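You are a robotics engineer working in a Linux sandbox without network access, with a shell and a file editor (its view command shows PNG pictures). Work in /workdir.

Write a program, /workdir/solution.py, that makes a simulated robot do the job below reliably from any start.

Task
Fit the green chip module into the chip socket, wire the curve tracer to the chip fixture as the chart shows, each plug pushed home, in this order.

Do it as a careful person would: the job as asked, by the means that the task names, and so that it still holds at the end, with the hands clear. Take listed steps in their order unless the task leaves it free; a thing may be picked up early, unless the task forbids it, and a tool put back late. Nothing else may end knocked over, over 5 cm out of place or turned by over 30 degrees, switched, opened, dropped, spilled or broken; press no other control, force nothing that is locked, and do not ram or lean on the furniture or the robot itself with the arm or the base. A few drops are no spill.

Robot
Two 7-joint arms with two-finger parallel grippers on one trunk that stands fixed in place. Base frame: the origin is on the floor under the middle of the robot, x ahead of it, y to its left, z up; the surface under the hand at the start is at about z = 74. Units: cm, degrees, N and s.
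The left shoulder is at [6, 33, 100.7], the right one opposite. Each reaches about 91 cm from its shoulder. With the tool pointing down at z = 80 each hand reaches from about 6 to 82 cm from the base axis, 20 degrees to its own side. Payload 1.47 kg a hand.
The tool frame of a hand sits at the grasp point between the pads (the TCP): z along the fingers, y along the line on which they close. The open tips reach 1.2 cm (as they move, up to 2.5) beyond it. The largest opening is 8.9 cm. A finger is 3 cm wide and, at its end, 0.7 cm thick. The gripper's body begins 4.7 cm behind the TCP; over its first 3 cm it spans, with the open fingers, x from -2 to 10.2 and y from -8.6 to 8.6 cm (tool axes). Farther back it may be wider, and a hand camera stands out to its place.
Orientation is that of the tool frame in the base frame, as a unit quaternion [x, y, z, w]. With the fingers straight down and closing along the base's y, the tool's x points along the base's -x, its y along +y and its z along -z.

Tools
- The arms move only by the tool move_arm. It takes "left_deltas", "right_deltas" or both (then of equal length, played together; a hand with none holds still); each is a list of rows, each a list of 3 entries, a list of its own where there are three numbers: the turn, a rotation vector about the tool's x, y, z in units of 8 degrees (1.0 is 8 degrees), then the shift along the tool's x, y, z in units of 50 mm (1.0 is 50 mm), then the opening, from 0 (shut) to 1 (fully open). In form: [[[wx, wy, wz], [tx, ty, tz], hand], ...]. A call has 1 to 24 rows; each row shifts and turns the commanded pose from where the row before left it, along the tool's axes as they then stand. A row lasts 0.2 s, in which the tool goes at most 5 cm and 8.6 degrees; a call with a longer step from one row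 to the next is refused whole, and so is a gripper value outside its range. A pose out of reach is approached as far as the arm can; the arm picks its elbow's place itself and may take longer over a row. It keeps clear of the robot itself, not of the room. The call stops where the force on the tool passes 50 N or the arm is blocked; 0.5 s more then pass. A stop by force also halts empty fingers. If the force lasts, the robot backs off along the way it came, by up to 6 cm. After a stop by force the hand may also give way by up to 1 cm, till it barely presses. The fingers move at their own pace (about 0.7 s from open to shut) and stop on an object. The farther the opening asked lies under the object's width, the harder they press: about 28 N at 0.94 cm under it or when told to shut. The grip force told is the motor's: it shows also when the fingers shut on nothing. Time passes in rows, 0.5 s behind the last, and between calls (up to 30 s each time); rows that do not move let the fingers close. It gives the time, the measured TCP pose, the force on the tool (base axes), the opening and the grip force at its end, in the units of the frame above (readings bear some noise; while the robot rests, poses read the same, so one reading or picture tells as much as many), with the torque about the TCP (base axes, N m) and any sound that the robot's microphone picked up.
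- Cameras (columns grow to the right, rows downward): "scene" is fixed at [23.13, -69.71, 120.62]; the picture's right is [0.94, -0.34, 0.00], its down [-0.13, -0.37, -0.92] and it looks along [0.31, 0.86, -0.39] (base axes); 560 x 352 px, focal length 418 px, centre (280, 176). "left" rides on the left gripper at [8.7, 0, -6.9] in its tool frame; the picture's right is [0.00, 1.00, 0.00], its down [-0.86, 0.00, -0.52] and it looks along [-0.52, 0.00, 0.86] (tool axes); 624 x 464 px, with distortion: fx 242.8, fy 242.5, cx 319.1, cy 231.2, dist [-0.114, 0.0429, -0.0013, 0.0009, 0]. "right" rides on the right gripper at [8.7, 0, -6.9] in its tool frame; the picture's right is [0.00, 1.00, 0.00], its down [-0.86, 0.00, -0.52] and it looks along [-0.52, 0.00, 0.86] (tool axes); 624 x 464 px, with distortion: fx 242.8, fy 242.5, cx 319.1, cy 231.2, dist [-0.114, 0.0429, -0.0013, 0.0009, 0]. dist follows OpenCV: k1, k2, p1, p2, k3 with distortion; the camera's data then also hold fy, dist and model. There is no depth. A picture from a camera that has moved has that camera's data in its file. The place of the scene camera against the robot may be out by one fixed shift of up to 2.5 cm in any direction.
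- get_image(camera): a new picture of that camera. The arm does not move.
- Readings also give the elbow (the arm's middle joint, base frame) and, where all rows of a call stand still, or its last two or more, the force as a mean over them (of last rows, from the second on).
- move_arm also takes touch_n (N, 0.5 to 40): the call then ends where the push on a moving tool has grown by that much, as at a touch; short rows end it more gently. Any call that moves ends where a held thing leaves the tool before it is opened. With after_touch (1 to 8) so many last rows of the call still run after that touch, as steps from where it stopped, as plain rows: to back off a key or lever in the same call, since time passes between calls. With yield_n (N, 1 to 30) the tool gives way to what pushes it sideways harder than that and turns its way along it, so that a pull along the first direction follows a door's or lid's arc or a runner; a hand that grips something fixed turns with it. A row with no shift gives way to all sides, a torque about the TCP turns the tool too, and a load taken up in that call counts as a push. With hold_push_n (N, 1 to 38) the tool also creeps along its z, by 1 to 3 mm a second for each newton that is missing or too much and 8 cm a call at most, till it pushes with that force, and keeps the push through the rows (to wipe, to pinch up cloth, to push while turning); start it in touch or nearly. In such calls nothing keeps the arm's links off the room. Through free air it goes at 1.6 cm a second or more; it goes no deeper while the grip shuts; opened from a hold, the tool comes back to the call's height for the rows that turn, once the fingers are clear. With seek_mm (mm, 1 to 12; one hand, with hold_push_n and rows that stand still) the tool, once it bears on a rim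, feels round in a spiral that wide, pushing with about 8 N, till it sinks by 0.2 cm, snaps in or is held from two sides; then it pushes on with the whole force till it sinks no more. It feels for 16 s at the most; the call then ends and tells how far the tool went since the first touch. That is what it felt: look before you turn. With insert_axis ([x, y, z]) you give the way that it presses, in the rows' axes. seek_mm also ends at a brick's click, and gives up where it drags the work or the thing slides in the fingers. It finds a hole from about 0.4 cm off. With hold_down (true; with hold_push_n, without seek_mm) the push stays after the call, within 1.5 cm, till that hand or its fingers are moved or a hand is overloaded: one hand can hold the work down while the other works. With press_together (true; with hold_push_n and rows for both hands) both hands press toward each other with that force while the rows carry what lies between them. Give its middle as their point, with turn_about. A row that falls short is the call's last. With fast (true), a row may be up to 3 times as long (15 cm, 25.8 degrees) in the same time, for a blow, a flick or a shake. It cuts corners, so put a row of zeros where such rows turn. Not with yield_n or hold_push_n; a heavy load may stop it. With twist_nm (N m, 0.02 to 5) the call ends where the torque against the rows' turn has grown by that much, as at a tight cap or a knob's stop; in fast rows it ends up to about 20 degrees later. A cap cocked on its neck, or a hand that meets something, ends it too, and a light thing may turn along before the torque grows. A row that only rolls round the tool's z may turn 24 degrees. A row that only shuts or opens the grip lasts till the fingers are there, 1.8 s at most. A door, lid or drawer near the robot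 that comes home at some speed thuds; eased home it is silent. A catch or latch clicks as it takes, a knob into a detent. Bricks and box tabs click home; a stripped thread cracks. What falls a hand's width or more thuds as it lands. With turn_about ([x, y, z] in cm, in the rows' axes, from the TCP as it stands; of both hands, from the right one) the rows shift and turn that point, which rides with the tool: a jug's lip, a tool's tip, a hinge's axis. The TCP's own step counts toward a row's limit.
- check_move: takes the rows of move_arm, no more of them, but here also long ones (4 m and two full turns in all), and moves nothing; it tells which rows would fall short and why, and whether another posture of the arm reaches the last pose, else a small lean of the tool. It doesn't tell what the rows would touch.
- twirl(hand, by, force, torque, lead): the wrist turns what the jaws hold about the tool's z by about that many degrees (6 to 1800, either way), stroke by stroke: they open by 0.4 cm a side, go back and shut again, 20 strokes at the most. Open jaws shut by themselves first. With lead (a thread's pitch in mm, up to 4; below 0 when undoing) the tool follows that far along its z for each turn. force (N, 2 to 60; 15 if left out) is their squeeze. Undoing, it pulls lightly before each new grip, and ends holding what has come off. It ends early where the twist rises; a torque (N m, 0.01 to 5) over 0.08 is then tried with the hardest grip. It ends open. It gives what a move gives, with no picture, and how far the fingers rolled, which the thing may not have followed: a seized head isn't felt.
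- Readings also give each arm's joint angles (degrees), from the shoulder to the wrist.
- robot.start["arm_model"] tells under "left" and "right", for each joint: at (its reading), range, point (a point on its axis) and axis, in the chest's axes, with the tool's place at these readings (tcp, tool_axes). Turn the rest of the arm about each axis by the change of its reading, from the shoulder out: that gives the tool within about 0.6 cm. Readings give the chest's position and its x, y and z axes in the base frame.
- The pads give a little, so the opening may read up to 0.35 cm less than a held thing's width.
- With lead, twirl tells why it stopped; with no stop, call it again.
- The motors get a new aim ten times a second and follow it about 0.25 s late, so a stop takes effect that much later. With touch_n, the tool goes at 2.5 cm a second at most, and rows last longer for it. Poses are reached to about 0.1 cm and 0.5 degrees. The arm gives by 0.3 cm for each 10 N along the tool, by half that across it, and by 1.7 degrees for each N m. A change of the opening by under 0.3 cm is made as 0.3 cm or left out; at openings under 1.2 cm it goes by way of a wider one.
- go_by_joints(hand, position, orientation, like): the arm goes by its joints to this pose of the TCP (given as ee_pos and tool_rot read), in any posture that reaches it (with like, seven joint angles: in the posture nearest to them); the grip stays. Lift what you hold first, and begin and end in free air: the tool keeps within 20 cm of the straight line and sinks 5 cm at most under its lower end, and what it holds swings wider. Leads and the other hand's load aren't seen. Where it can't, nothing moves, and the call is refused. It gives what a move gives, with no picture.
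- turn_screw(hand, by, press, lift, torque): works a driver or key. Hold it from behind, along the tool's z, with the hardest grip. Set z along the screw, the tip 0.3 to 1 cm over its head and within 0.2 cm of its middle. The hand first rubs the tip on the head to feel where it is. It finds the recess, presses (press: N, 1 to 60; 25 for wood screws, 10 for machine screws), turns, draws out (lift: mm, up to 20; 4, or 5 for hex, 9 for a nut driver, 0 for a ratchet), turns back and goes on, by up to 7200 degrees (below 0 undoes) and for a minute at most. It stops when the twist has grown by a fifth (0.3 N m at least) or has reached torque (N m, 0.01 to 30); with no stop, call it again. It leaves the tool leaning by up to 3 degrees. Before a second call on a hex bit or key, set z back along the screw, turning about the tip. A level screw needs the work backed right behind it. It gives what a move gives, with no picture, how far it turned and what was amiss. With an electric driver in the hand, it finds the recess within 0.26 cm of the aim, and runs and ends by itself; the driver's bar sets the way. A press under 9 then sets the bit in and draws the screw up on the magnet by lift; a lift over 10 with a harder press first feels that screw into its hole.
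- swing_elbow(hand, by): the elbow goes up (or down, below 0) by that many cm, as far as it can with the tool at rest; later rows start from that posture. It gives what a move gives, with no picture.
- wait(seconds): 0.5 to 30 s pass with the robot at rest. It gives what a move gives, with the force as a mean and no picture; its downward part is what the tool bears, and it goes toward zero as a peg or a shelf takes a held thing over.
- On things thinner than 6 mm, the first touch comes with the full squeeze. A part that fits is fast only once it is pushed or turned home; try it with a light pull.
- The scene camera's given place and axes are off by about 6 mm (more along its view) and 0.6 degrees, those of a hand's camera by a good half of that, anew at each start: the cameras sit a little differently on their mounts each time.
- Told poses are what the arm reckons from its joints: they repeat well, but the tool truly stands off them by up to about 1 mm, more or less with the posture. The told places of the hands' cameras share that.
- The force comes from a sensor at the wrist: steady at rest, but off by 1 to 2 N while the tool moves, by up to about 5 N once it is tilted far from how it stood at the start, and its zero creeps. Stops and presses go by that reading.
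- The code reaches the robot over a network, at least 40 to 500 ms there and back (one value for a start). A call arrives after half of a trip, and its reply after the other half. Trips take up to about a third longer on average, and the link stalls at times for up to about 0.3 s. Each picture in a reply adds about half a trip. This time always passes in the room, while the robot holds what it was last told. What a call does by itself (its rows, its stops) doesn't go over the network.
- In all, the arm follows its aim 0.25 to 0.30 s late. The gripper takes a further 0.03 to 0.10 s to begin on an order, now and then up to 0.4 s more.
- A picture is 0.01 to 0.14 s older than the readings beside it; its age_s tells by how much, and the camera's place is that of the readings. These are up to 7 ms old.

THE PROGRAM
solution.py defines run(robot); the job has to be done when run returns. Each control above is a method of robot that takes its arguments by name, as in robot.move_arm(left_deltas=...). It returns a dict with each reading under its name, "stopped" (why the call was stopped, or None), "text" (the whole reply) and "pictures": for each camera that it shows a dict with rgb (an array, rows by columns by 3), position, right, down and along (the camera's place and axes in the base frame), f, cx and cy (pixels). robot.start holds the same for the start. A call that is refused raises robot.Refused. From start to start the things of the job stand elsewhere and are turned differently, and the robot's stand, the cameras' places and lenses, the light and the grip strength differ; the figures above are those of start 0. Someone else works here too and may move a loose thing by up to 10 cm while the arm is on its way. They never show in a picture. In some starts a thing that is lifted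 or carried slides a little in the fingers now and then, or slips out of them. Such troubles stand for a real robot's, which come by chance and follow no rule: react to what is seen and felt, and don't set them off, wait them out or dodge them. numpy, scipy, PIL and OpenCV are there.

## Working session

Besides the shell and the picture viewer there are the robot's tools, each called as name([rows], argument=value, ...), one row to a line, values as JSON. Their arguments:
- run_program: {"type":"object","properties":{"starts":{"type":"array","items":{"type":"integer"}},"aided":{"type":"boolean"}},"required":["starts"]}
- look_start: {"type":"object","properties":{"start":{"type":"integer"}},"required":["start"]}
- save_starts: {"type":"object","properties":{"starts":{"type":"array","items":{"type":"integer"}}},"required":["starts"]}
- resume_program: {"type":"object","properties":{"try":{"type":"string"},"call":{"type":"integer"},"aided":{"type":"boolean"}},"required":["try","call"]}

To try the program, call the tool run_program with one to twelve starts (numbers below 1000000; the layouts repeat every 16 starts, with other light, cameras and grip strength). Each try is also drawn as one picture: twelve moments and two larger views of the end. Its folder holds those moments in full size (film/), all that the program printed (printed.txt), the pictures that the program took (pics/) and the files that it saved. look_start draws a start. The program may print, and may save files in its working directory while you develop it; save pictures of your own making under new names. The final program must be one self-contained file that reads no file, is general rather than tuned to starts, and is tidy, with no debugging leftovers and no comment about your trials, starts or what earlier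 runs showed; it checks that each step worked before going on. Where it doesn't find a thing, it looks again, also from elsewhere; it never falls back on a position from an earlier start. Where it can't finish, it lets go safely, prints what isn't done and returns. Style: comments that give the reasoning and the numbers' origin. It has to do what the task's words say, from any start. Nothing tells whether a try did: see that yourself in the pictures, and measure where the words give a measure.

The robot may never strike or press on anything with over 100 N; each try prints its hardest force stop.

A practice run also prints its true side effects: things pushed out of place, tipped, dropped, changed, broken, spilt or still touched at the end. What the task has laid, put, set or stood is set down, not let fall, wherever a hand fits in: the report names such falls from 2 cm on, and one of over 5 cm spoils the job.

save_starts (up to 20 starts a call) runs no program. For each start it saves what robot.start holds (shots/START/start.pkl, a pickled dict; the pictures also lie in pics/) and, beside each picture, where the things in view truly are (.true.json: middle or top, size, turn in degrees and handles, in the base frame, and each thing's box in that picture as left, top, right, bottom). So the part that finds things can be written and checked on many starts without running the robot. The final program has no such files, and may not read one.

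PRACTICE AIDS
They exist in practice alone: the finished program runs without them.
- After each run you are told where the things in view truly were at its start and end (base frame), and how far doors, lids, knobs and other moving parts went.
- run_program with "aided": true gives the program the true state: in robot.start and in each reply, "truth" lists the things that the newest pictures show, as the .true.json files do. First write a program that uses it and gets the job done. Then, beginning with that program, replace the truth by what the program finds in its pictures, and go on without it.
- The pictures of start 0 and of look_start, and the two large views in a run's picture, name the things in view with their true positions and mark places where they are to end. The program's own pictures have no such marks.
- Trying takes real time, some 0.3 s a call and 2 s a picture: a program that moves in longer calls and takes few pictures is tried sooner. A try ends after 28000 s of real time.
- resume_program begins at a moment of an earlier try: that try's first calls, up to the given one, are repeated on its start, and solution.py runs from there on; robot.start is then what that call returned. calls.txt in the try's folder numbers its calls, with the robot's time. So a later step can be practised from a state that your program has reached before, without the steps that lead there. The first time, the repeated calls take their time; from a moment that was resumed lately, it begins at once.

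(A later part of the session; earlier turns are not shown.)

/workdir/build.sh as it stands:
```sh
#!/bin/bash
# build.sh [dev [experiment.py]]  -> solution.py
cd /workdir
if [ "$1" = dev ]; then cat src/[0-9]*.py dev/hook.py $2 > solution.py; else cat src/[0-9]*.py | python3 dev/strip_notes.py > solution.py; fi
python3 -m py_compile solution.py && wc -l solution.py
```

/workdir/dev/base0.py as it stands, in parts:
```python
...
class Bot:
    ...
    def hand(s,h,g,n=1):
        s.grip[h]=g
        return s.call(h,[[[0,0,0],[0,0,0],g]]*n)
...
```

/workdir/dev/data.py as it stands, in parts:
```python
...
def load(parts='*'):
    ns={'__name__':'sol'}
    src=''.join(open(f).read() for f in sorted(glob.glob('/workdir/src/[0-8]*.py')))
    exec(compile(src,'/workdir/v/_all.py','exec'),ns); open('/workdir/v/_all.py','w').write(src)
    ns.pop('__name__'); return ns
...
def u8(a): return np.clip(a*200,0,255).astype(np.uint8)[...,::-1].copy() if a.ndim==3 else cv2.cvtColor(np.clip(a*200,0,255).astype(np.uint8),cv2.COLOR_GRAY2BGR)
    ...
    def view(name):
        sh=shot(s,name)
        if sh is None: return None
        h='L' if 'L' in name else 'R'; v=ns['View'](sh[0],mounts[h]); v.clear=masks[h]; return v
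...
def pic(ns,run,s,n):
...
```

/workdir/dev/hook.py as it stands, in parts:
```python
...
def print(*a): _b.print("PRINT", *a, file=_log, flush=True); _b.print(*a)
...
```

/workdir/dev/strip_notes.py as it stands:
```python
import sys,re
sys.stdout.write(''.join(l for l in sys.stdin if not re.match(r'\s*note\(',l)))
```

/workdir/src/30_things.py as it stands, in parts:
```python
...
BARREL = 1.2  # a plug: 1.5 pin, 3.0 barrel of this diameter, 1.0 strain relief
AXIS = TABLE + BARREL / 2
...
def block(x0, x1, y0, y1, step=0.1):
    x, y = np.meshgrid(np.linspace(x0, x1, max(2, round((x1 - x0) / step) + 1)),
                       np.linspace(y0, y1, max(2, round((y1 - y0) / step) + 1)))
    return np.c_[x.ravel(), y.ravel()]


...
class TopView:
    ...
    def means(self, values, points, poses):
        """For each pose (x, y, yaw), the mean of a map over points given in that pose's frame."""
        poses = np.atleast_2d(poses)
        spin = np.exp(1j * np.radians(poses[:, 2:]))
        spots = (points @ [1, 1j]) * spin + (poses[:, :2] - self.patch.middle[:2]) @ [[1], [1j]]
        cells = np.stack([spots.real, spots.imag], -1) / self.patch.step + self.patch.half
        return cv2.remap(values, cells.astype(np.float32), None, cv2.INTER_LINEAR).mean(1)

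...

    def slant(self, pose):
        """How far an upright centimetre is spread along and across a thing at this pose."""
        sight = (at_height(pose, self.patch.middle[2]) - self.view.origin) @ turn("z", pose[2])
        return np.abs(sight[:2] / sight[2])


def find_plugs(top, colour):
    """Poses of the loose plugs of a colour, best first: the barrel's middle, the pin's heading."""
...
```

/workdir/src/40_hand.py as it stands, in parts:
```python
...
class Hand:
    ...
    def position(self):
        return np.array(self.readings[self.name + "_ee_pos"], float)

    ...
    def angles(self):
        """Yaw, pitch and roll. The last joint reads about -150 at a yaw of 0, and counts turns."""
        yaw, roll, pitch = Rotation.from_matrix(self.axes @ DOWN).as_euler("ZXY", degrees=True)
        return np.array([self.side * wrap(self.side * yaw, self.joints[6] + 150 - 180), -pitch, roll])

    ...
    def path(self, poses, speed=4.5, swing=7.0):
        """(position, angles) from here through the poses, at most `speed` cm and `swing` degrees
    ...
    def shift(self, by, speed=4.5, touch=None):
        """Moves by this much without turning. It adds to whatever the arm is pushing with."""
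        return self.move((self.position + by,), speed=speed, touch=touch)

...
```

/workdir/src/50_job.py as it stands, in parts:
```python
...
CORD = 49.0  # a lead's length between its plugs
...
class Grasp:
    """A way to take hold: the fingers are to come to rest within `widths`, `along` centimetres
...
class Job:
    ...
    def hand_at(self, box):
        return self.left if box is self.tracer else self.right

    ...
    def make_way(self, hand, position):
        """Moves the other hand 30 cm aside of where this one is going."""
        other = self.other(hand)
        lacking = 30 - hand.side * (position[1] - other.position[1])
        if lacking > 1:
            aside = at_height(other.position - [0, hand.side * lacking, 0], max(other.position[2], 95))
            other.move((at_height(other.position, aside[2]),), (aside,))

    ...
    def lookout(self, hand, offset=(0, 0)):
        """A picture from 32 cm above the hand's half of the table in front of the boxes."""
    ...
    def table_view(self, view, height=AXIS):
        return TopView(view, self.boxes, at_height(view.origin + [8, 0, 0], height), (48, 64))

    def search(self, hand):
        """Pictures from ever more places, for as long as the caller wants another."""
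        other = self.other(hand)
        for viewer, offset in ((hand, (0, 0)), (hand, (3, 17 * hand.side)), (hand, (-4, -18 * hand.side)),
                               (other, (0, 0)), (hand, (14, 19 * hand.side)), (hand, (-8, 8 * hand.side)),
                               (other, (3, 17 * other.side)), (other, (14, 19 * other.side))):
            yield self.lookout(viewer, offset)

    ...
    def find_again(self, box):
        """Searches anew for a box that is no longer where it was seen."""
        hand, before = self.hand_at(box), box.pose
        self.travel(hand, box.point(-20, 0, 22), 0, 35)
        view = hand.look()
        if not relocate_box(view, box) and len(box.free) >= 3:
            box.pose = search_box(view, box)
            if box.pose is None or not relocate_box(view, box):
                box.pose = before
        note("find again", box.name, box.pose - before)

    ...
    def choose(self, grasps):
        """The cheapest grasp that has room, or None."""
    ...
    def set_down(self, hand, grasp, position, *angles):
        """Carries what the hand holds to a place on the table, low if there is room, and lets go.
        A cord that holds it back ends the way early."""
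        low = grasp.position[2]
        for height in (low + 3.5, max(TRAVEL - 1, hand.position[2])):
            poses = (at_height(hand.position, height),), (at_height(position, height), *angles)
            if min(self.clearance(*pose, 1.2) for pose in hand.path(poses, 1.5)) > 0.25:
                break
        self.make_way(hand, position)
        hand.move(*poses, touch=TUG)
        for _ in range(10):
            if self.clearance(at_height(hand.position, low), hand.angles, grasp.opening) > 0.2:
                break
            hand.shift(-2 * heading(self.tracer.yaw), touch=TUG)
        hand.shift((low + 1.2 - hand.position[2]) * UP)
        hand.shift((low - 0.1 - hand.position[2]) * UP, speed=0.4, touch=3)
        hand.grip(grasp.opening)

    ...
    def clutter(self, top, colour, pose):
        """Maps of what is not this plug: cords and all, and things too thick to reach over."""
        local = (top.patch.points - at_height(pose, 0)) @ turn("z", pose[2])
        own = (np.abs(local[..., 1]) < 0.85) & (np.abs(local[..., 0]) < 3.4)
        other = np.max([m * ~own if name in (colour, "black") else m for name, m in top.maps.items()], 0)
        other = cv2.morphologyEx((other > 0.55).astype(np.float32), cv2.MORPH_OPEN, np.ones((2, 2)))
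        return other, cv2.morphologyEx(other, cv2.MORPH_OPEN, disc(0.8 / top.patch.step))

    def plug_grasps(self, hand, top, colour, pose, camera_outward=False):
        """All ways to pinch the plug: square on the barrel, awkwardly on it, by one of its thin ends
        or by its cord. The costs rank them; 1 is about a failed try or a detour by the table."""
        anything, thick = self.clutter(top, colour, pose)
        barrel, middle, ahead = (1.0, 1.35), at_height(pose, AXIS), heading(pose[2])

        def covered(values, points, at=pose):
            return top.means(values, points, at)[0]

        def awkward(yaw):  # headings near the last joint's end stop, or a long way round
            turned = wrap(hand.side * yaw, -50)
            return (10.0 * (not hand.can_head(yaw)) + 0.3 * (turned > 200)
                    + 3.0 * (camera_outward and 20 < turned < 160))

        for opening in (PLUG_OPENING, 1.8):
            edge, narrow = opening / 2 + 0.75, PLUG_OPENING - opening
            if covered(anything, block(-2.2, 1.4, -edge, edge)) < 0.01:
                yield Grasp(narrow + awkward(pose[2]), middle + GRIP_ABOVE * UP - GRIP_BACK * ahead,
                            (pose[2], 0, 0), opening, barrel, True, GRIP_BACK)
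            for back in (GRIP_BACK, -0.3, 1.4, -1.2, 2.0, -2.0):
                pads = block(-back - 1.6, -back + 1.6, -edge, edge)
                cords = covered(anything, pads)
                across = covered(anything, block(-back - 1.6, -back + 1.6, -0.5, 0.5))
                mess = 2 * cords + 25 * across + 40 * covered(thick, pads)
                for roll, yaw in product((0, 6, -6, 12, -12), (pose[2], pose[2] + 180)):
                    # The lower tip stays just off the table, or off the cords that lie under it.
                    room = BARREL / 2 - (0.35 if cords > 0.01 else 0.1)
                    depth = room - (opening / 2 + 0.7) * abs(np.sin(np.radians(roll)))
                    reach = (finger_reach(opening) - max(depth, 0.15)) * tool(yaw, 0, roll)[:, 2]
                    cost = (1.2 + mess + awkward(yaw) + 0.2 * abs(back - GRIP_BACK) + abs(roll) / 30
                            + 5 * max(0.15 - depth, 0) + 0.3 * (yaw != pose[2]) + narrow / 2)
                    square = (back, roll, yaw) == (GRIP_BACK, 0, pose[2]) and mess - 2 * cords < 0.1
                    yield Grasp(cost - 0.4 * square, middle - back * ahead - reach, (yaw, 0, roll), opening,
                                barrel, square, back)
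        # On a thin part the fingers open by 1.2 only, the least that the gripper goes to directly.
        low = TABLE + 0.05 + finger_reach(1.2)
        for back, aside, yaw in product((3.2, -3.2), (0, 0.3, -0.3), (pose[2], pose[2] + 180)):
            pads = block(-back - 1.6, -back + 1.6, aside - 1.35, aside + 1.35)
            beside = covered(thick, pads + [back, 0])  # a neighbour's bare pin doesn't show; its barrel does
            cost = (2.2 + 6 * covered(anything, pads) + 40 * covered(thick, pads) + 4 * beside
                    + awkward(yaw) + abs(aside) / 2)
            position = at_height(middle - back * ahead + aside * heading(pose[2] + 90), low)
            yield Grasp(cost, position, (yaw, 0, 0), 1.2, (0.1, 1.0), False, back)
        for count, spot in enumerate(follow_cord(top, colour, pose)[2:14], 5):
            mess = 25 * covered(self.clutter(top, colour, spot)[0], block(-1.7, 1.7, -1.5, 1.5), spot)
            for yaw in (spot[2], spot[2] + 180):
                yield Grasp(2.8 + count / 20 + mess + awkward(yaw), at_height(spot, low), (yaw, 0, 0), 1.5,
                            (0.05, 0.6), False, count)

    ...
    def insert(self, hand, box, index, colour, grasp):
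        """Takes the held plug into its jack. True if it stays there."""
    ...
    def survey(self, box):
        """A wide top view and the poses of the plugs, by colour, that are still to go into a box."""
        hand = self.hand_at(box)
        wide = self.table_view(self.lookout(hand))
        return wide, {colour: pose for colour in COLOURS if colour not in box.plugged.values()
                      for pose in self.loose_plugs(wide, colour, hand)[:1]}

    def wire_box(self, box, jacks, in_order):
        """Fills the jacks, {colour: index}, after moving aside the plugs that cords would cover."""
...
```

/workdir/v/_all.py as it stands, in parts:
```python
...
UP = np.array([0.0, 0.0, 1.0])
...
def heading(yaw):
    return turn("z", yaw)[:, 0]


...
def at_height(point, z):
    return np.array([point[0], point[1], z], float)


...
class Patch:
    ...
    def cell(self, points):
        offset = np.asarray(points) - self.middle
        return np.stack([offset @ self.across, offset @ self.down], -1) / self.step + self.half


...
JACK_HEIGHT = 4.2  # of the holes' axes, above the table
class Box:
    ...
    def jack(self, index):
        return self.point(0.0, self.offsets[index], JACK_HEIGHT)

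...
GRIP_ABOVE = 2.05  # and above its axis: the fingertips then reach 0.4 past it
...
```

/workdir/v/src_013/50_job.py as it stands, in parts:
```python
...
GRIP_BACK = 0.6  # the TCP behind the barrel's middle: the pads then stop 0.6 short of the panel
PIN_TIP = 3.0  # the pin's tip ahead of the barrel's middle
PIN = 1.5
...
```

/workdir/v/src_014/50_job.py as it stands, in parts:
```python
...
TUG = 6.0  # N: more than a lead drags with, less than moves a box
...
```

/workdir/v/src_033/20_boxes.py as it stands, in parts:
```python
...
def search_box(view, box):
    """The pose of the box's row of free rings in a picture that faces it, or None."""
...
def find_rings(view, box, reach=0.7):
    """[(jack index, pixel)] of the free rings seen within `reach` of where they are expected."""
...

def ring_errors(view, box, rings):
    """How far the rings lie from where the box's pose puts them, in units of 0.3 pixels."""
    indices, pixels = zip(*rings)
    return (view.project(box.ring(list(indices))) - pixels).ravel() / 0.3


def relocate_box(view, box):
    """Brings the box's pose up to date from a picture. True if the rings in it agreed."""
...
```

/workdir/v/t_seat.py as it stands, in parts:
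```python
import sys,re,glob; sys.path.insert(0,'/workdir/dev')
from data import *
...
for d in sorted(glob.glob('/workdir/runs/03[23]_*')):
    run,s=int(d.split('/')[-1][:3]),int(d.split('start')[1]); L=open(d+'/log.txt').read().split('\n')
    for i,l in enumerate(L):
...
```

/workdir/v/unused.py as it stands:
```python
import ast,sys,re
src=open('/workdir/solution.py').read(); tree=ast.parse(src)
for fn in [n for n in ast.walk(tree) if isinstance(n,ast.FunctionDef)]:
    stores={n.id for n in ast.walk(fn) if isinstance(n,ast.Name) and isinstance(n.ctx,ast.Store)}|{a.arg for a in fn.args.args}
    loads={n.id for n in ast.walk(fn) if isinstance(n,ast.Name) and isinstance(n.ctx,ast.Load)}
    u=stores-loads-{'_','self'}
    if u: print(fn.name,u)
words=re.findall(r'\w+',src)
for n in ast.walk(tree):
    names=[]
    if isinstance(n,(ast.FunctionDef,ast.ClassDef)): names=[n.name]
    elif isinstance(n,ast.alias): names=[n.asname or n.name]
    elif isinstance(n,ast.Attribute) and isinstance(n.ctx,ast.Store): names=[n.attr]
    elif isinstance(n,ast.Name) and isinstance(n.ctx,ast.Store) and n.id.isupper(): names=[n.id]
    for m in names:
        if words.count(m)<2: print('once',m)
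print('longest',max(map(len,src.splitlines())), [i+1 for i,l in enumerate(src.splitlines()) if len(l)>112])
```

```bash
cd /workdir && cp -r src v/src_035 && python3 - <<'E'
p='src/30_things.py'; s=open(p).read()
s=s.replace('''    def slant(self, pose):
''','''    def overhead(self, values, height):
        """All places where the things on a map may truly be, if they hang up to this high."""
        eye = self.view.origin
        scales = 1 - np.linspace(0, height, 10) / (eye[2] - self.patch.middle[2])
        return np.max([cv2.warpAffine(values, cv2.getRotationMatrix2D(self.patch.cell(eye), 0, scale),
                                      values.shape[::-1]) for scale in scales], 0)

    def slant(self, pose):
''')
open(p,'w').write(s)
p='src/50_job.py'; s=open(p).read()
s=s.replace('''    def plug_grasps(self, hand, top, colour, pose, camera_outward=False):
''','''    def hazards(self, top, colour, pose, clutter):
        """A map of what must not get between the fingers: cords that hang from a jack, which would
        pull their box along, and other plugs' bare pins, which are too pale to count as clutter."""
        hanging = np.zeros(clutter.shape, bool)
        for box in self.boxes:
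            for index, other in box.plugged.items():
                # A cord with a loose end is down on the table 15 cm from its jack.
                reach = 15 if box is self.tracer else CORD
                near = np.linalg.norm(top.patch.points - box.jack(index), axis=-1) < reach
                hanging |= (top.maps[other] > 0.55) & near & (other != colour)
        hazards = top.overhead(clutter * hanging, JACK_HEIGHT - BARREL / 2)
        for plug in (plug for other in COLOURS for plug in find_plugs(top, other)):
            if np.hypot(*(plug - pose)[:2]) > 0.5:
                pin = top.patch.cell(at_height(plug, 0) + np.outer([PIN_TIP - PIN, PIN_TIP], heading(plug[2])))
                cv2.line(hazards, *np.round(pin).astype(int).tolist(), 1.0, round(0.7 / top.patch.step))
        return hazards

    def plug_grasps(self, hand, top, colour, pose, camera_outward=False):
''')
s=s.replace('''        barrel, middle, ahead = (1.0, 1.35), at_height(pose, AXIS), heading(pose[2])

        def covered(values, points, at=pose):
            return top.means(values, points, at)[0]
''','''        hazards, middle, ahead = self.hazards(top, colour, pose, anything), at_height(pose, AXIS), heading(pose[2])
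        barrel = (1.0, BARREL + 0.09)  # it reads to 0.05; a cord or a pin pinched with it adds 0.1 or more

        def covered(values, points, at=pose):
            return top.means(values, points, at)[0]

        def risk(points, at=pose):
            return min(150 * covered(hazards, points, at), 6.0)
''')
s=s.replace('''            if covered(anything, block(-2.2, 1.4, -edge, edge)) < 0.01:
                yield Grasp(narrow + awkward(pose[2]), middle + GRIP_ABOVE * UP - GRIP_BACK * ahead,
                            (pose[2], 0, 0), opening, barrel, True, GRIP_BACK)
''','''            if covered(anything + hazards, block(-2.2, 1.4, -edge, edge)) < 0.01:
                yield Grasp(narrow + awkward(pose[2]), middle + GRIP_ABOVE * UP - GRIP_BACK * ahead,
                            (pose[2], 0, 0), opening, barrel, True, GRIP_BACK)
''')
s=s.replace('''                mess = 2 * cords + 25 * across + 40 * covered(thick, pads)
''','''                mess = 2 * cords + 25 * across + 40 * covered(thick, pads) + risk(pads)
''')
s=s.replace('''            beside = covered(thick, pads + [back, 0])  # a neighbour's bare pin doesn't show; its barrel does
            cost = (2.2 + 6 * covered(anything, pads) + 40 * covered(thick, pads) + 4 * beside
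                    + awkward(yaw) + abs(aside) / 2)
''','''            cost = (2.2 + 6 * covered(anything, pads) + 40 * covered(thick, pads) + risk(pads)
                    + awkward(yaw) + abs(aside) / 2)
''')
s=s.replace('''            mess = 25 * covered(self.clutter(top, colour, spot)[0], block(-1.7, 1.7, -1.5, 1.5), spot)
''','''            pads = block(-1.7, 1.7, -1.5, 1.5)
            mess = 25 * covered(self.clutter(top, colour, spot)[0], pads, spot) + risk(pads, spot)
''')
open(p,'w').write(s)
E
cat > v/t_haz.py <<'E'
import sys,re,glob,time; sys.path.insert(0,'/workdir/dev')
from data import *
import data
from multiprocessing import Pool
def loadsrc(d):
    ns={'__name__':'sol'}; exec(compile(''.join(open(f).read() for f in sorted(glob.glob(d+'/[0-8]*.py'))),d,'exec'),ns); ns['note']=lambda *a:None; return ns
NEW,OLD=loadsrc('/workdir/src'),loadsrc('/workdir/v/src_035')
def mk(ns,b):
    j=ns['Job'].__new__(ns['Job']); j.boxes=j.tracer,j.fixture=b; j.chip_fitted=True; j.failed=[]; return j
def one(a):
    run,s,n,cam,colour,wide,pose=a; res=[]
    for ns in (OLD,NEW):
        v,b=pic(ns,run,s,n); j=mk(ns,b); h=ns['Hand'].__new__(ns['Hand']); h.side=1 if cam=='left' else -1
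        top=ns['TopView'](v,b,ns['at_height'](wide,ns['AXIS']),(28,28),0.06); t=time.process_time()
        g=j.choose(j.plug_grasps(h,top,colour,pose)); res.append(None if g is None else (round(float(g.cost),2),bool(g.square),g.along,g.opening,round(g.angles[0]-pose[2]),g.angles[2]))
    im=None
    if (res[0] is None)!=(res[1] is None) or (res[0] and (res[0][1:]!=res[1][1:] or abs(res[0][0]-res[1][0])>0.5)):
        hz=j.hazards(top,colour,pose,j.clutter(top,colour,pose)[0]); im=u8(top.image); im[hz>0.5]=(0.6*im[hz>0.5]+[102,0,102]).astype(np.uint8)
        if g is not None:
            o=g.position+np.array([[-1.5,-1,0],[1.5,-1,0],[1.5,1,0],[-1.5,1,0]])*[1,g.opening/2+0.7,1]@ns['turn']('z',g.angles[0]).T
            cv2.polylines(im,[np.round(top.patch.cell(o)).astype(np.int32)],True,(0,140,255),2)
        im=cv2.resize(im,(310,310)); cv2.putText(im,f'{s}:{n} {colour}',(4,16),0,0.55,(0,0,255),2)
    return a[:5],res,im,time.process_time()-t
A=[]
for d in sorted(glob.glob('/workdir/runs/03[235]_*')):
    run,s=int(d.split('/')[-1][:3]),int(d.split('start')[1]); L=open(d+'/log.txt').read().split('\n')
    for i,l in enumerate(L):
        m=re.match(r'  # (\w+) wide \[(.*?)\] near \[(?:array)?\(\[(.*?)\]',l)
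        if m:
            n,cam=re.search(r'PIC (\d+) (\w+)',L[i-1]).groups()
            if (s in (107,126) and int(n)>50) or (s==133 and int(n)>52): continue
            A.append((run,s,int(n),cam,m.group(1),np.array(m.group(2).split(),float),np.array(m.group(3).split(','),float)))
with Pool(4) as p: R=p.map(one,A)
ims=[]
for a,res,im,t in R:
    if im is not None: print(a,*res); ims.append(im)
print(len(R),len(ims),'time',np.mean([r[3] for r in R]))
while len(ims)%6: ims.append(ims[0]*0)
for k in range(0,len(ims),24): cv2.imwrite(f'/workdir/v/h{k//24}.png',np.vstack([np.hstack(ims[i:i+6]) for i in range(k,min(k+24,len(ims)),6)]))
E
nproc; time OMP_NUM_THREADS=1 python3 v/t_haz.py
```

```text
2
(32, 100, 46, 'right', 'red') (0.0, True, 0.6, 2.2, 0, 0) (1.56, False, -1.2, 2.2, 0, 0)
(32, 100, 48, 'right', 'red') (0.0, True, 0.6, 2.2, 0, 0) (1.58, False, -1.2, 2.2, 0, 0)
(32, 100, 50, 'right', 'red') (0.0, True, 0.6, 2.2, 0, 0) (1.59, False, -1.2, 2.2, 0, 0)
(32, 100, 52, 'right', 'red') (0.0, True, 0.6, 2.2, 0, 0) (1.64, False, -1.2, 2.2, 0, 0)
(32, 104, 42, 'right', 'red') (2.56, False, -3.2, 1.2, 0, 0) (2.55, False, 3.2, 1.2, 0, 0)
(32, 110, 54, 'right', 'yellow') (0.0, True, 0.6, 2.2, 0, 0) (0.4, True, 0.6, 1.8, 0, 0)
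(32, 98, 54, 'right', 'yellow') (1.56, False, -1.2, 2.2, 0, 0) (2.2, False, -3.2, 1.2, 0, 0)
(33, 112, 56, 'right', 'yellow') (3.28, False, 9, 1.5, -5, 0) (3.35, False, 11, 1.5, 0, 0)
(33, 113, 62, 'right', 'blue') (0.94, True, 0.6, 2.2, 0, 0) (1.64, False, -1.2, 2.2, 0, 0)
(33, 114, 54, 'right', 'yellow') (2.18, False, -2.0, 1.8, 0, 0) (2.87, False, 3.2, 1.2, 0, 0)
(33, 114, 56, 'right', 'yellow') (1.9, False, -2.0, 2.2, 0, 0) (2.89, False, 3.2, 1.2, 0, 0)
(33, 114, 58, 'right', 'yellow') (1.91, False, -2.0, 2.2, 0, 0) (2.55, False, -3.2, 1.2, 0, 0)
(33, 114, 60, 'right', 'yellow') (1.87, False, -2.0, 2.2, 0, 0) (2.83, False, 3.2, 1.2, 0, 0)
(33, 115, 60, 'right', 'yellow') (1.56, False, -1.2, 2.2, 0, 0) (2.2, False, -3.2, 1.2, 0, 0)
(33, 116, 46, 'right', 'red') (1.4, False, -0.3, 2.2, 0, 0) (1.92, False, -2.0, 2.2, 0, 0)
(33, 116, 48, 'right', 'red') (1.56, False, -1.2, 2.2, 0, 0) (2.2, False, -3.2, 1.2, 0, 0)
(33, 116, 50, 'right', 'red') (0.95, True, 0.6, 2.2, 0, 0) (1.7, False, -1.2, 2.2, 0, 0)
(33, 117, 42, 'right', 'red') (0.0, True, 0.6, 2.2, 0, 0) (1.38, False, -0.3, 2.2, 0, 0)
(33, 122, 57, 'right', 'yellow') (1.0, True, 0.6, 2.2, 0, 0) (2.85, False, 2.0, 2.2, 0, 0)
(35, 130, 55, 'right', 'yellow') (2.17, False, -2.0, 1.8, 0, 0) (2.2, False, -3.2, 1.2, 0, 0)
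(35, 130, 57, 'right', 'yellow') (2.09, False, -2.0, 2.2, 0, 0) (2.2, False, -3.2, 1.2, 0, 0)
(35, 133, 42, 'right', 'red') (0.0, True, 0.6, 2.2, 0, 0) (1.38, False, -0.3, 2.2, 0, 0)
(35, 133, 46, 'right', 'blue') (1.02, True, 0.6, 2.2, 0, 0) (3.4, False, 12, 1.5, -25, 0)
(35, 133, 50, 'right', 'blue') (0.0, True, 0.6, 2.2, 0, 0) (3.2, False, 8, 1.5, -15, 0)
(35, 133, 52, 'right', 'blue') (1.54, False, 0.6, 2.2, 0, 0) (3.2, False, 8, 1.5, -15, 0)
(35, 142, 60, 'right', 'yellow') (1.38, False, -0.3, 2.2, 0, 0) (1.72, False, -2.0, 2.2, 0, 0)
(35, 142, 74, 'right', 'blue') (0.93, True, 0.6, 2.2, 0, 0) (1.5, False, -0.3, 2.2, 0, 0)
(35, 158, 71, 'right', 'blue') (0.97, True, 0.6, 2.2, 0, 0) (1.64, False, -1.2, 2.2, 0, 0)
(35, 158, 73, 'right', 'blue') (1.05, True, 0.6, 2.2, 0, 0) (1.85, False, -2.0, 2.2, 0, 0)
536 29 time 0.30046425053358206
real	2m46.514s
user	5m5.272s
sys	0m15.734s
```

View /workdir/v/h0.png

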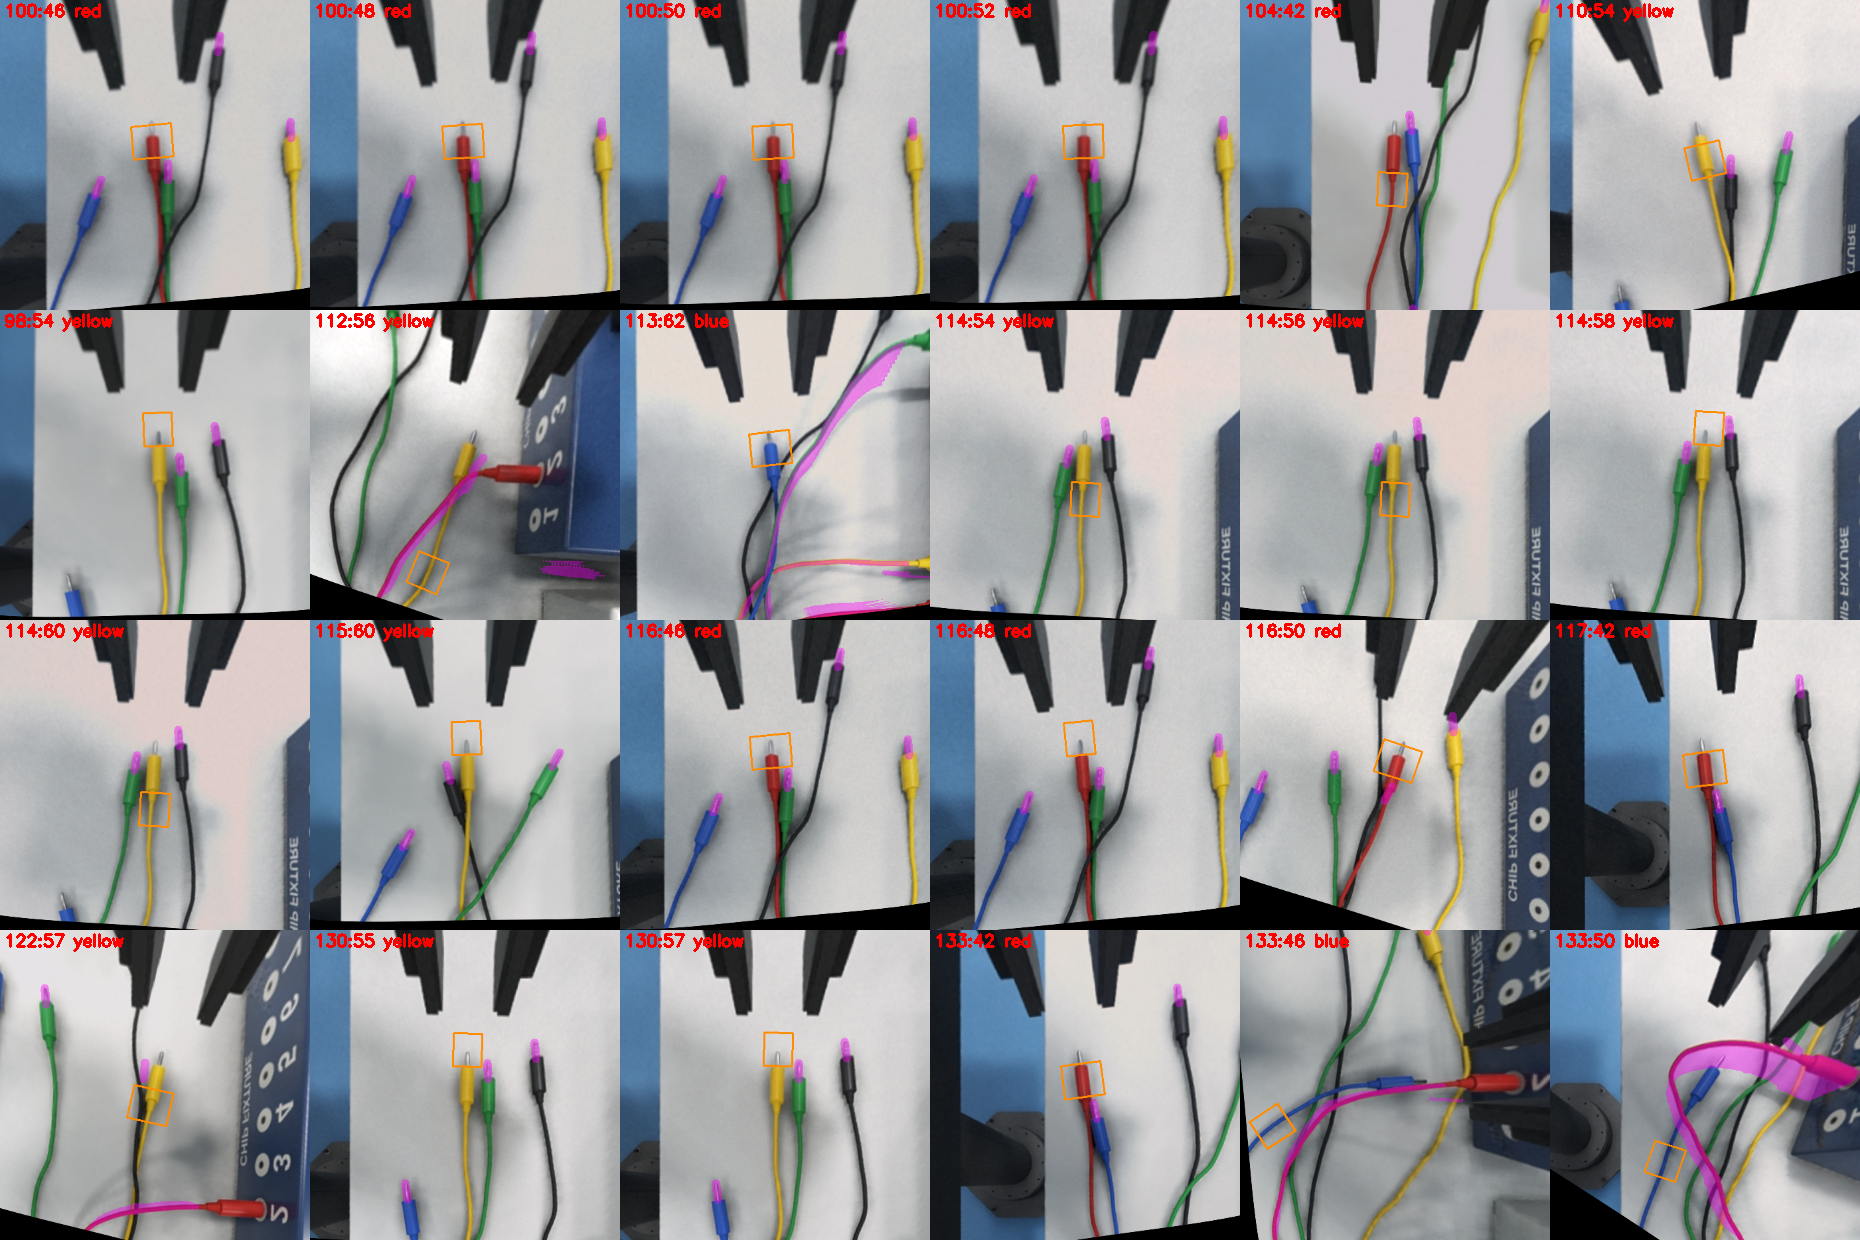

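View /workdir/v/h1.png

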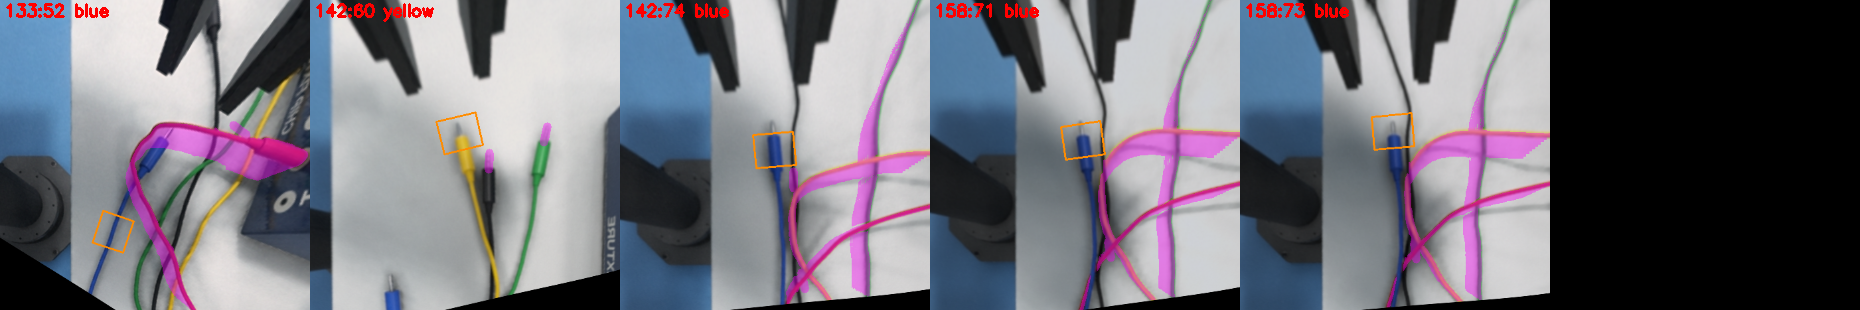

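```bash
cd /workdir && python3 - <<'E'
p='src/50_job.py'; s=open(p).read()
s=s.replace('''        """A map of what must not get between the fingers: cords that hang from a jack, which would
        pull their box along, and other plugs' bare pins, which are too pale to count as clutter."""
''','''        """A map of what must not get between the fingers: cords that hang from a jack, which would
        pull their box along, and, less gravely, other plugs' bare pins, too pale to count as clutter."""
''')
s=s.replace("tolist(), 1.0, round(0.7 / top.patch.step))","tolist(), 0.3, round(0.7 / top.patch.step))")
s=s.replace('''        hazards, middle, ahead = self.hazards(top, colour, pose, anything), at_height(pose, AXIS), heading(pose[2])
''','''        hazards = self.hazards(top, colour, pose, anything)
        middle, ahead = at_height(pose, AXIS), heading(pose[2])
''')
s=s.replace("covered(anything + hazards, block(-2.2, 1.4, -edge, edge)) < 0.01","covered(anything + 3 * hazards, block(-2.2, 1.4, -edge, edge)) < 0.01")
s=s.replace('''        hand.shift((low + 1.2 - hand.position[2]) * UP)
        hand.shift((low - 0.1 - hand.position[2]) * UP, speed=0.4, touch=3)
''','''        if hand.shift((low + 1.2 - hand.position[2]) * UP, touch=TUG):
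            hand.shift((low - 0.1 - hand.position[2]) * UP, speed=0.4, touch=3)
''')
open(p,'w').write(s)
E
grep -h -A12 "# grasp.*'along': -\?3.2" runs/0[23]*/log.txt | grep -E "# grasp|grip/take|held thing|# lay" | sed -E "s/.*'cost': ([^,]*),.*'along': ([^,]*),.*/G \1 \2/" | cut -c1-110 | head -50
cat > v/t_surv.py <<'E'
import sys,re,glob,time; sys.path.insert(0,'/workdir/dev')
from data import *
from multiprocessing import Pool
ns=load(); ns['note']=lambda *a:None
def one(a):
    run,s,n,cam=a; v,b=pic(ns,run,s,n); box=b[0 if cam=='left' else 1]; p=box.pose.copy()
    k=len(ns['find_rings'](v,box,0.6)); ok=ns['relocate_box'](v,box); return a,len(box.free),k,ok,box.pose-p
A=[]
for d in sorted(glob.glob('/workdir/runs/03[235]_*')):
    run,s=int(d.split('/')[-1][:3]),int(d.split('start')[1])
    for n,cam in re.findall(r'PIC (\d+) (\w+) lookout/survey',open(d+'/log.txt').read()):
        if not (s in (107,126,133) and int(n)>53): A.append((run,s,int(n),cam))
with Pool(2) as p: R=p.map(one,A)
print(len(R))
for r in R:
    if not r[3] or np.abs(r[4][:2]).max()>0.25 or abs(r[4][2])>0.8: print(*r)
print(np.std([r[4] for r in R if r[3] and abs(r[4]).max()<1],0))
E
OMP_NUM_THREADS=1 python3 v/t_surv.py
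```

```text
G np.float64(2.6368277072906494) 3.2
G np.float64(1.1167227506637576) 0.6
G np.float64(4.535502815246582) 3.2
2635 [4857/7763] R grip/take/pick_plug 1  [33.11, 1.6, 76.92] F [-0.4, 1.5, -1.5] w 0.0 j [40, 16, 11, 3]  sto
2636 [4859/7770] R grip/take/pick_plug 1  [33.11, 1.62, 76.94] F [-1.2, 1.9, -1.2] w 1.18 j [40, 16, 11, 3]  s
G np.float64(2.563816452026367) -3.2
G np.float64(2.6052355766296387) 3.2
247 [396/1619] R grip/take/pick_plug 1  [45.54, -8.51, 76.55] F [-0.2, -0.4, -0.3] w 0.8 j [-14, 28, 46, -36] 
  # lay red [-21.32   0.48   0.  ] beyond -inf
G np.float64(2.3800832271575927) -3.2
394 [642/2679] R grip/take/pick_plug 1  [48.46, -16.12, 76.51] F [0.0, -0.6, 1.0] w 0.4 j [56, 22, -34, -88]  
  # lay yellow [-22.49  -4.34   0.  ] beyond -3.75
G np.float64(2.3500000476837157) -3.2
260 [464/1886] R grip/take/pick_plug 1  [45.6, -14.67, 76.57] F [-0.1, 0.1, -0.4] w 0.4 j [15, 16, 9, -66]  
  # lay red [-21.11  -2.11   0.  ] beyond -inf
G np.float64(2.200000047683716) -3.2
378 [652/2487] R grip/take/pick_plug 1  [44.0, -15.93, 76.54] F [-0.8, 0.2, -0.5] w 0.39 j [48, 14, -23, -76] 
  # lay yellow [-19.49  -6.62   0.  ] beyond -3.75
G np.float64(3.120824956893921) -3.2
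492 [832/3532] R grip/take/pick_plug 1  [49.05, -18.61, 77.0] F [0.7, -0.7, 3.1] w 0.0 j [127, -54, -105, -80]
493 [833/3539] R grip/take/pick_plug 1  [48.91, -18.64, 76.91] F [-0.1, 0.1, -0.2] w 1.19 j [127, -54, -105, -
G np.float64(3.1947528839111325) -3.2
505 [854/3579] R grip/take/pick_plug 1  [49.06, -18.3, 76.83] F [-0.1, -0.1, -0.1] w 0.4 j [147, -28, -129, 80
  # lay green [-15.82 -14.07   0.  ] beyond 4.702136853789252
G np.float64(5.946069145202637) -3.2
G np.float64(4.502446823120117) -0.3
G np.float64(3.395016670227051) 3.2
G np.float64(3.4986441135406494) 3.2
G np.float64(3.8011571407318114) 3.2
G np.float64(4.6109284400939945) -3.2
G np.float64(3.654945135116577) 3.2
G np.float64(5.088664722442627) -3.2
G np.float64(5.088900470733643) -3.2
G np.float64(3.8451615810394286) 3.2
G np.float64(5.3193151473999025) -3.2
G np.float64(2.201589584350586) -3.2
364 [646/2468] R grip/take/pick_plug 1  [48.17, -16.77, 76.56] F [0.2, -0.6, 0.1] w 0.4 j [36, 18, -15, -79]  
  # lay yellow [-18.05  -7.37   0.  ] beyond -3.75
G np.float64(2.660141134262085) -3.2
465 [840/3531] R grip/take/pick_plug 1  [49.58, -30.57, 76.67] F [-0.1, -0.1, -0.2] w 0.4 j [128, -26, -127, -
  # lay black [-11.56 -18.93   0.  ] beyond 16.348834181099612
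425
(32, 102, 32, 'left') 2 2 True [-0.31  0.03  0.07]
(32, 102, 37, 'left') 1 1 True [-0.26  0.07  0.  ]
(32, 98, 47, 'right') 8 8 True [ 0.25 -0.05 -0.15]
(32, 98, 59, 'right') 6 6 True [-0.32  0.02  0.1 ]
(32, 98, 66, 'right') 5 5 True [-0.28 -0.07 -0.05]
(32, 98, 71, 'right') 4 4 True [-0.31 -0.15 -0.11]
(35, 133, 47, 'right') 7 0 True [-0.93  0.18 -0.08]
(35, 133, 49, 'right') 7 0 False [0. 0. 0.]
(35, 133, 51, 'right') 7 0 False [0. 0. 0.]
(35, 133, 53, 'right') 7 0 False [0. 0. 0.]
[0.08 0.04 0.06]
```

```bash
cd /workdir && python3 - <<'E'
p='src/20_boxes.py'; s=open(p).read()
s=s.replace('''def ring_errors(view, box, rings):
''','''def in_place(view, box):
    """Whether a picture of the whole face shows at least half the free rings where they should be."""
    return 2 * len(find_rings(view, box)) >= len(box.free)


def ring_errors(view, box, rings):
''')
open(p,'w').write(s)
p='src/50_job.py'; s=open(p).read()
s=s.replace('''        if not relocate_box(view, box) and len(box.free) >= 3:
''','''        if not (relocate_box(view, box) and in_place(view, box)) and len(box.free) >= 3:
''')
s=s.replace('''        hand = self.hand_at(box)
        wide = self.table_view(self.lookout(hand))
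        return wide,''','''        hand = self.hand_at(box)
        view = self.lookout(hand)
        if not in_place(view, box):
            self.find_again(box)
        wide = self.table_view(view)
        return wide,''')
open(p,'w').write(s)
E
cat > v/t_s2.py <<'E'
import sys,re,glob; sys.path.insert(0,'/workdir/dev')
from data import *
ns=load(); ns['note']=lambda *a:None; globals().update({k:v for k,v in ns.items() if not k.startswith('__')})
for n in (47,49,51):
    v,b=pic(ns,35,133,n); box=b[1]; print(n,box.pose,in_place(v,box)); box.pose=search_box(v,box); print(box.pose, box.pose is not None and relocate_box(v,box),box.pose)
for d in sorted(glob.glob('/workdir/runs/03[235]_*')):
    run,s=int(d.split('/')[-1][:3]),int(d.split('start')[1])
    for n,cam in re.findall(r'PIC (\d+) (\w+) find_again',open(d+'/log.txt').read())[:5]:
        v,b=pic(ns,run,s,int(n)); box=b[0 if cam=='left' else 1]; p=box.pose.copy()
        ok=relocate_box(v,box); k=len(find_rings(v,box)); q=search_box(v,box)
        print(s,n,cam,ok,k,len(box.free),box.pose-p, None if q is None else q-box.pose)
E
python3 v/t_s2.py
```

```text
47 [52.66  2.87 -1.6 ] False
[48.93 -0.6  17.  ] True [48.97 -0.62 17.03]
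49 [52.66  2.87 -1.6 ] False
[48.29 -1.32 21.  ] True [48.33 -1.42 20.84]
51 [52.66  2.87 -1.6 ] False
[48.31 -1.41 21.  ] True [48.35 -1.42 20.85]
107 73 right True 5 5 [-0.   -0.04  0.04] [ 0.02  0.   -0.11]
107 77 right True 5 5 [-0.02 -0.04  0.09] [ 0.01  0.   -0.16]
107 81 right True 5 5 [-0.   -0.03  0.11] [ 0.    0.   -0.17]
107 85 right True 5 5 [ 0.   -0.06  0.1 ] [ 0.04 -0.02  0.85]
107 89 right True 5 5 [-0.02 -0.09  0.04] [ 0.   -0.02  0.88]
110 17 right True 8 8 [-0.17 -0.04 -0.16] [ 0.   -0.03  0.79]
97 50 right True 7 7 [-0.13 -0.04 -0.01] [-0.02  0.01 -0.35]
98 17 right True 8 8 [-0.09 -0.03  0.14] [-0.02  0.01 -0.41]
99 17 right True 8 8 [-0.13  0.01 -0.06] [ 0.    0.01 -0.07]
113 48 right True 7 7 [-0.02 -0.11  0.52] [-0.02 -0.01  0.2 ]
114 17 right True 8 8 [-0.08 -0.03 -0.04] [ 0.   -0.01  0.17]
115 17 right True 8 8 [-0.34 -0.02  0.28] [ 0.01 -0.02  0.46]
122 20 right True 8 8 [-0.02  0.01 -0.01] [-0.03  0.01  0.04]
126 17 right True 8 8 [-0.13 -0.06 -0.65] [ 0.01 -0.02  0.37]
126 20 right True 8 8 [-0.06 -0.   -0.64] [-0.01  0.    0.01]
126 23 right True 8 8 [-0.03  0.05 -0.22] [-0.   -0.02  0.23]
126 26 right True 8 8 [-0.07  0.04 -0.64] [-0.    0.   -0.13]
129 50 right True 7 7 [-0.09 -0.09  0.46] [-0.02  0.03 -0.66]
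130 17 right True 8 8 [-0.08  0.01 -0.08] [ 0.01 -0.02  0.24]
131 17 right True 8 8 [-0.   -0.03 -0.21] [-0.01  0.01  0.07]
131 32 right True 8 8 [-0.15  0.06  0.24] [-0.01  0.   -0.18]
138 17 right True 8 8 [ 0.02 -0.   -0.02] [-0.01  0.02 -0.51]
142 20 right True 8 8 [-0.23 -0.07  0.03] [ 0.01 -0.03  0.78]
146 17 right True 8 8 [-0.09  0.02 -0.06] [ 0.   -0.01  0.08]
147 17 right True 8 8 [-0.19 -0.01 -0.08] [ 0.02 -0.   -0.03]
154 17 right True 8 8 [ 0.04 -0.04 -0.02] [-0.02  0.02 -0.52]
158 17 right True 8 8 [-0.27 -0.02 -0.12] [ 0.02  0.01 -0.28]
```

```bash
cd /workdir && ./build.sh && python3 v/unused.py; awk 'length>115' solution.py; ./build.sh dev
```

```text
1763 solution.py
longest 112 []
1845 solution.py
```

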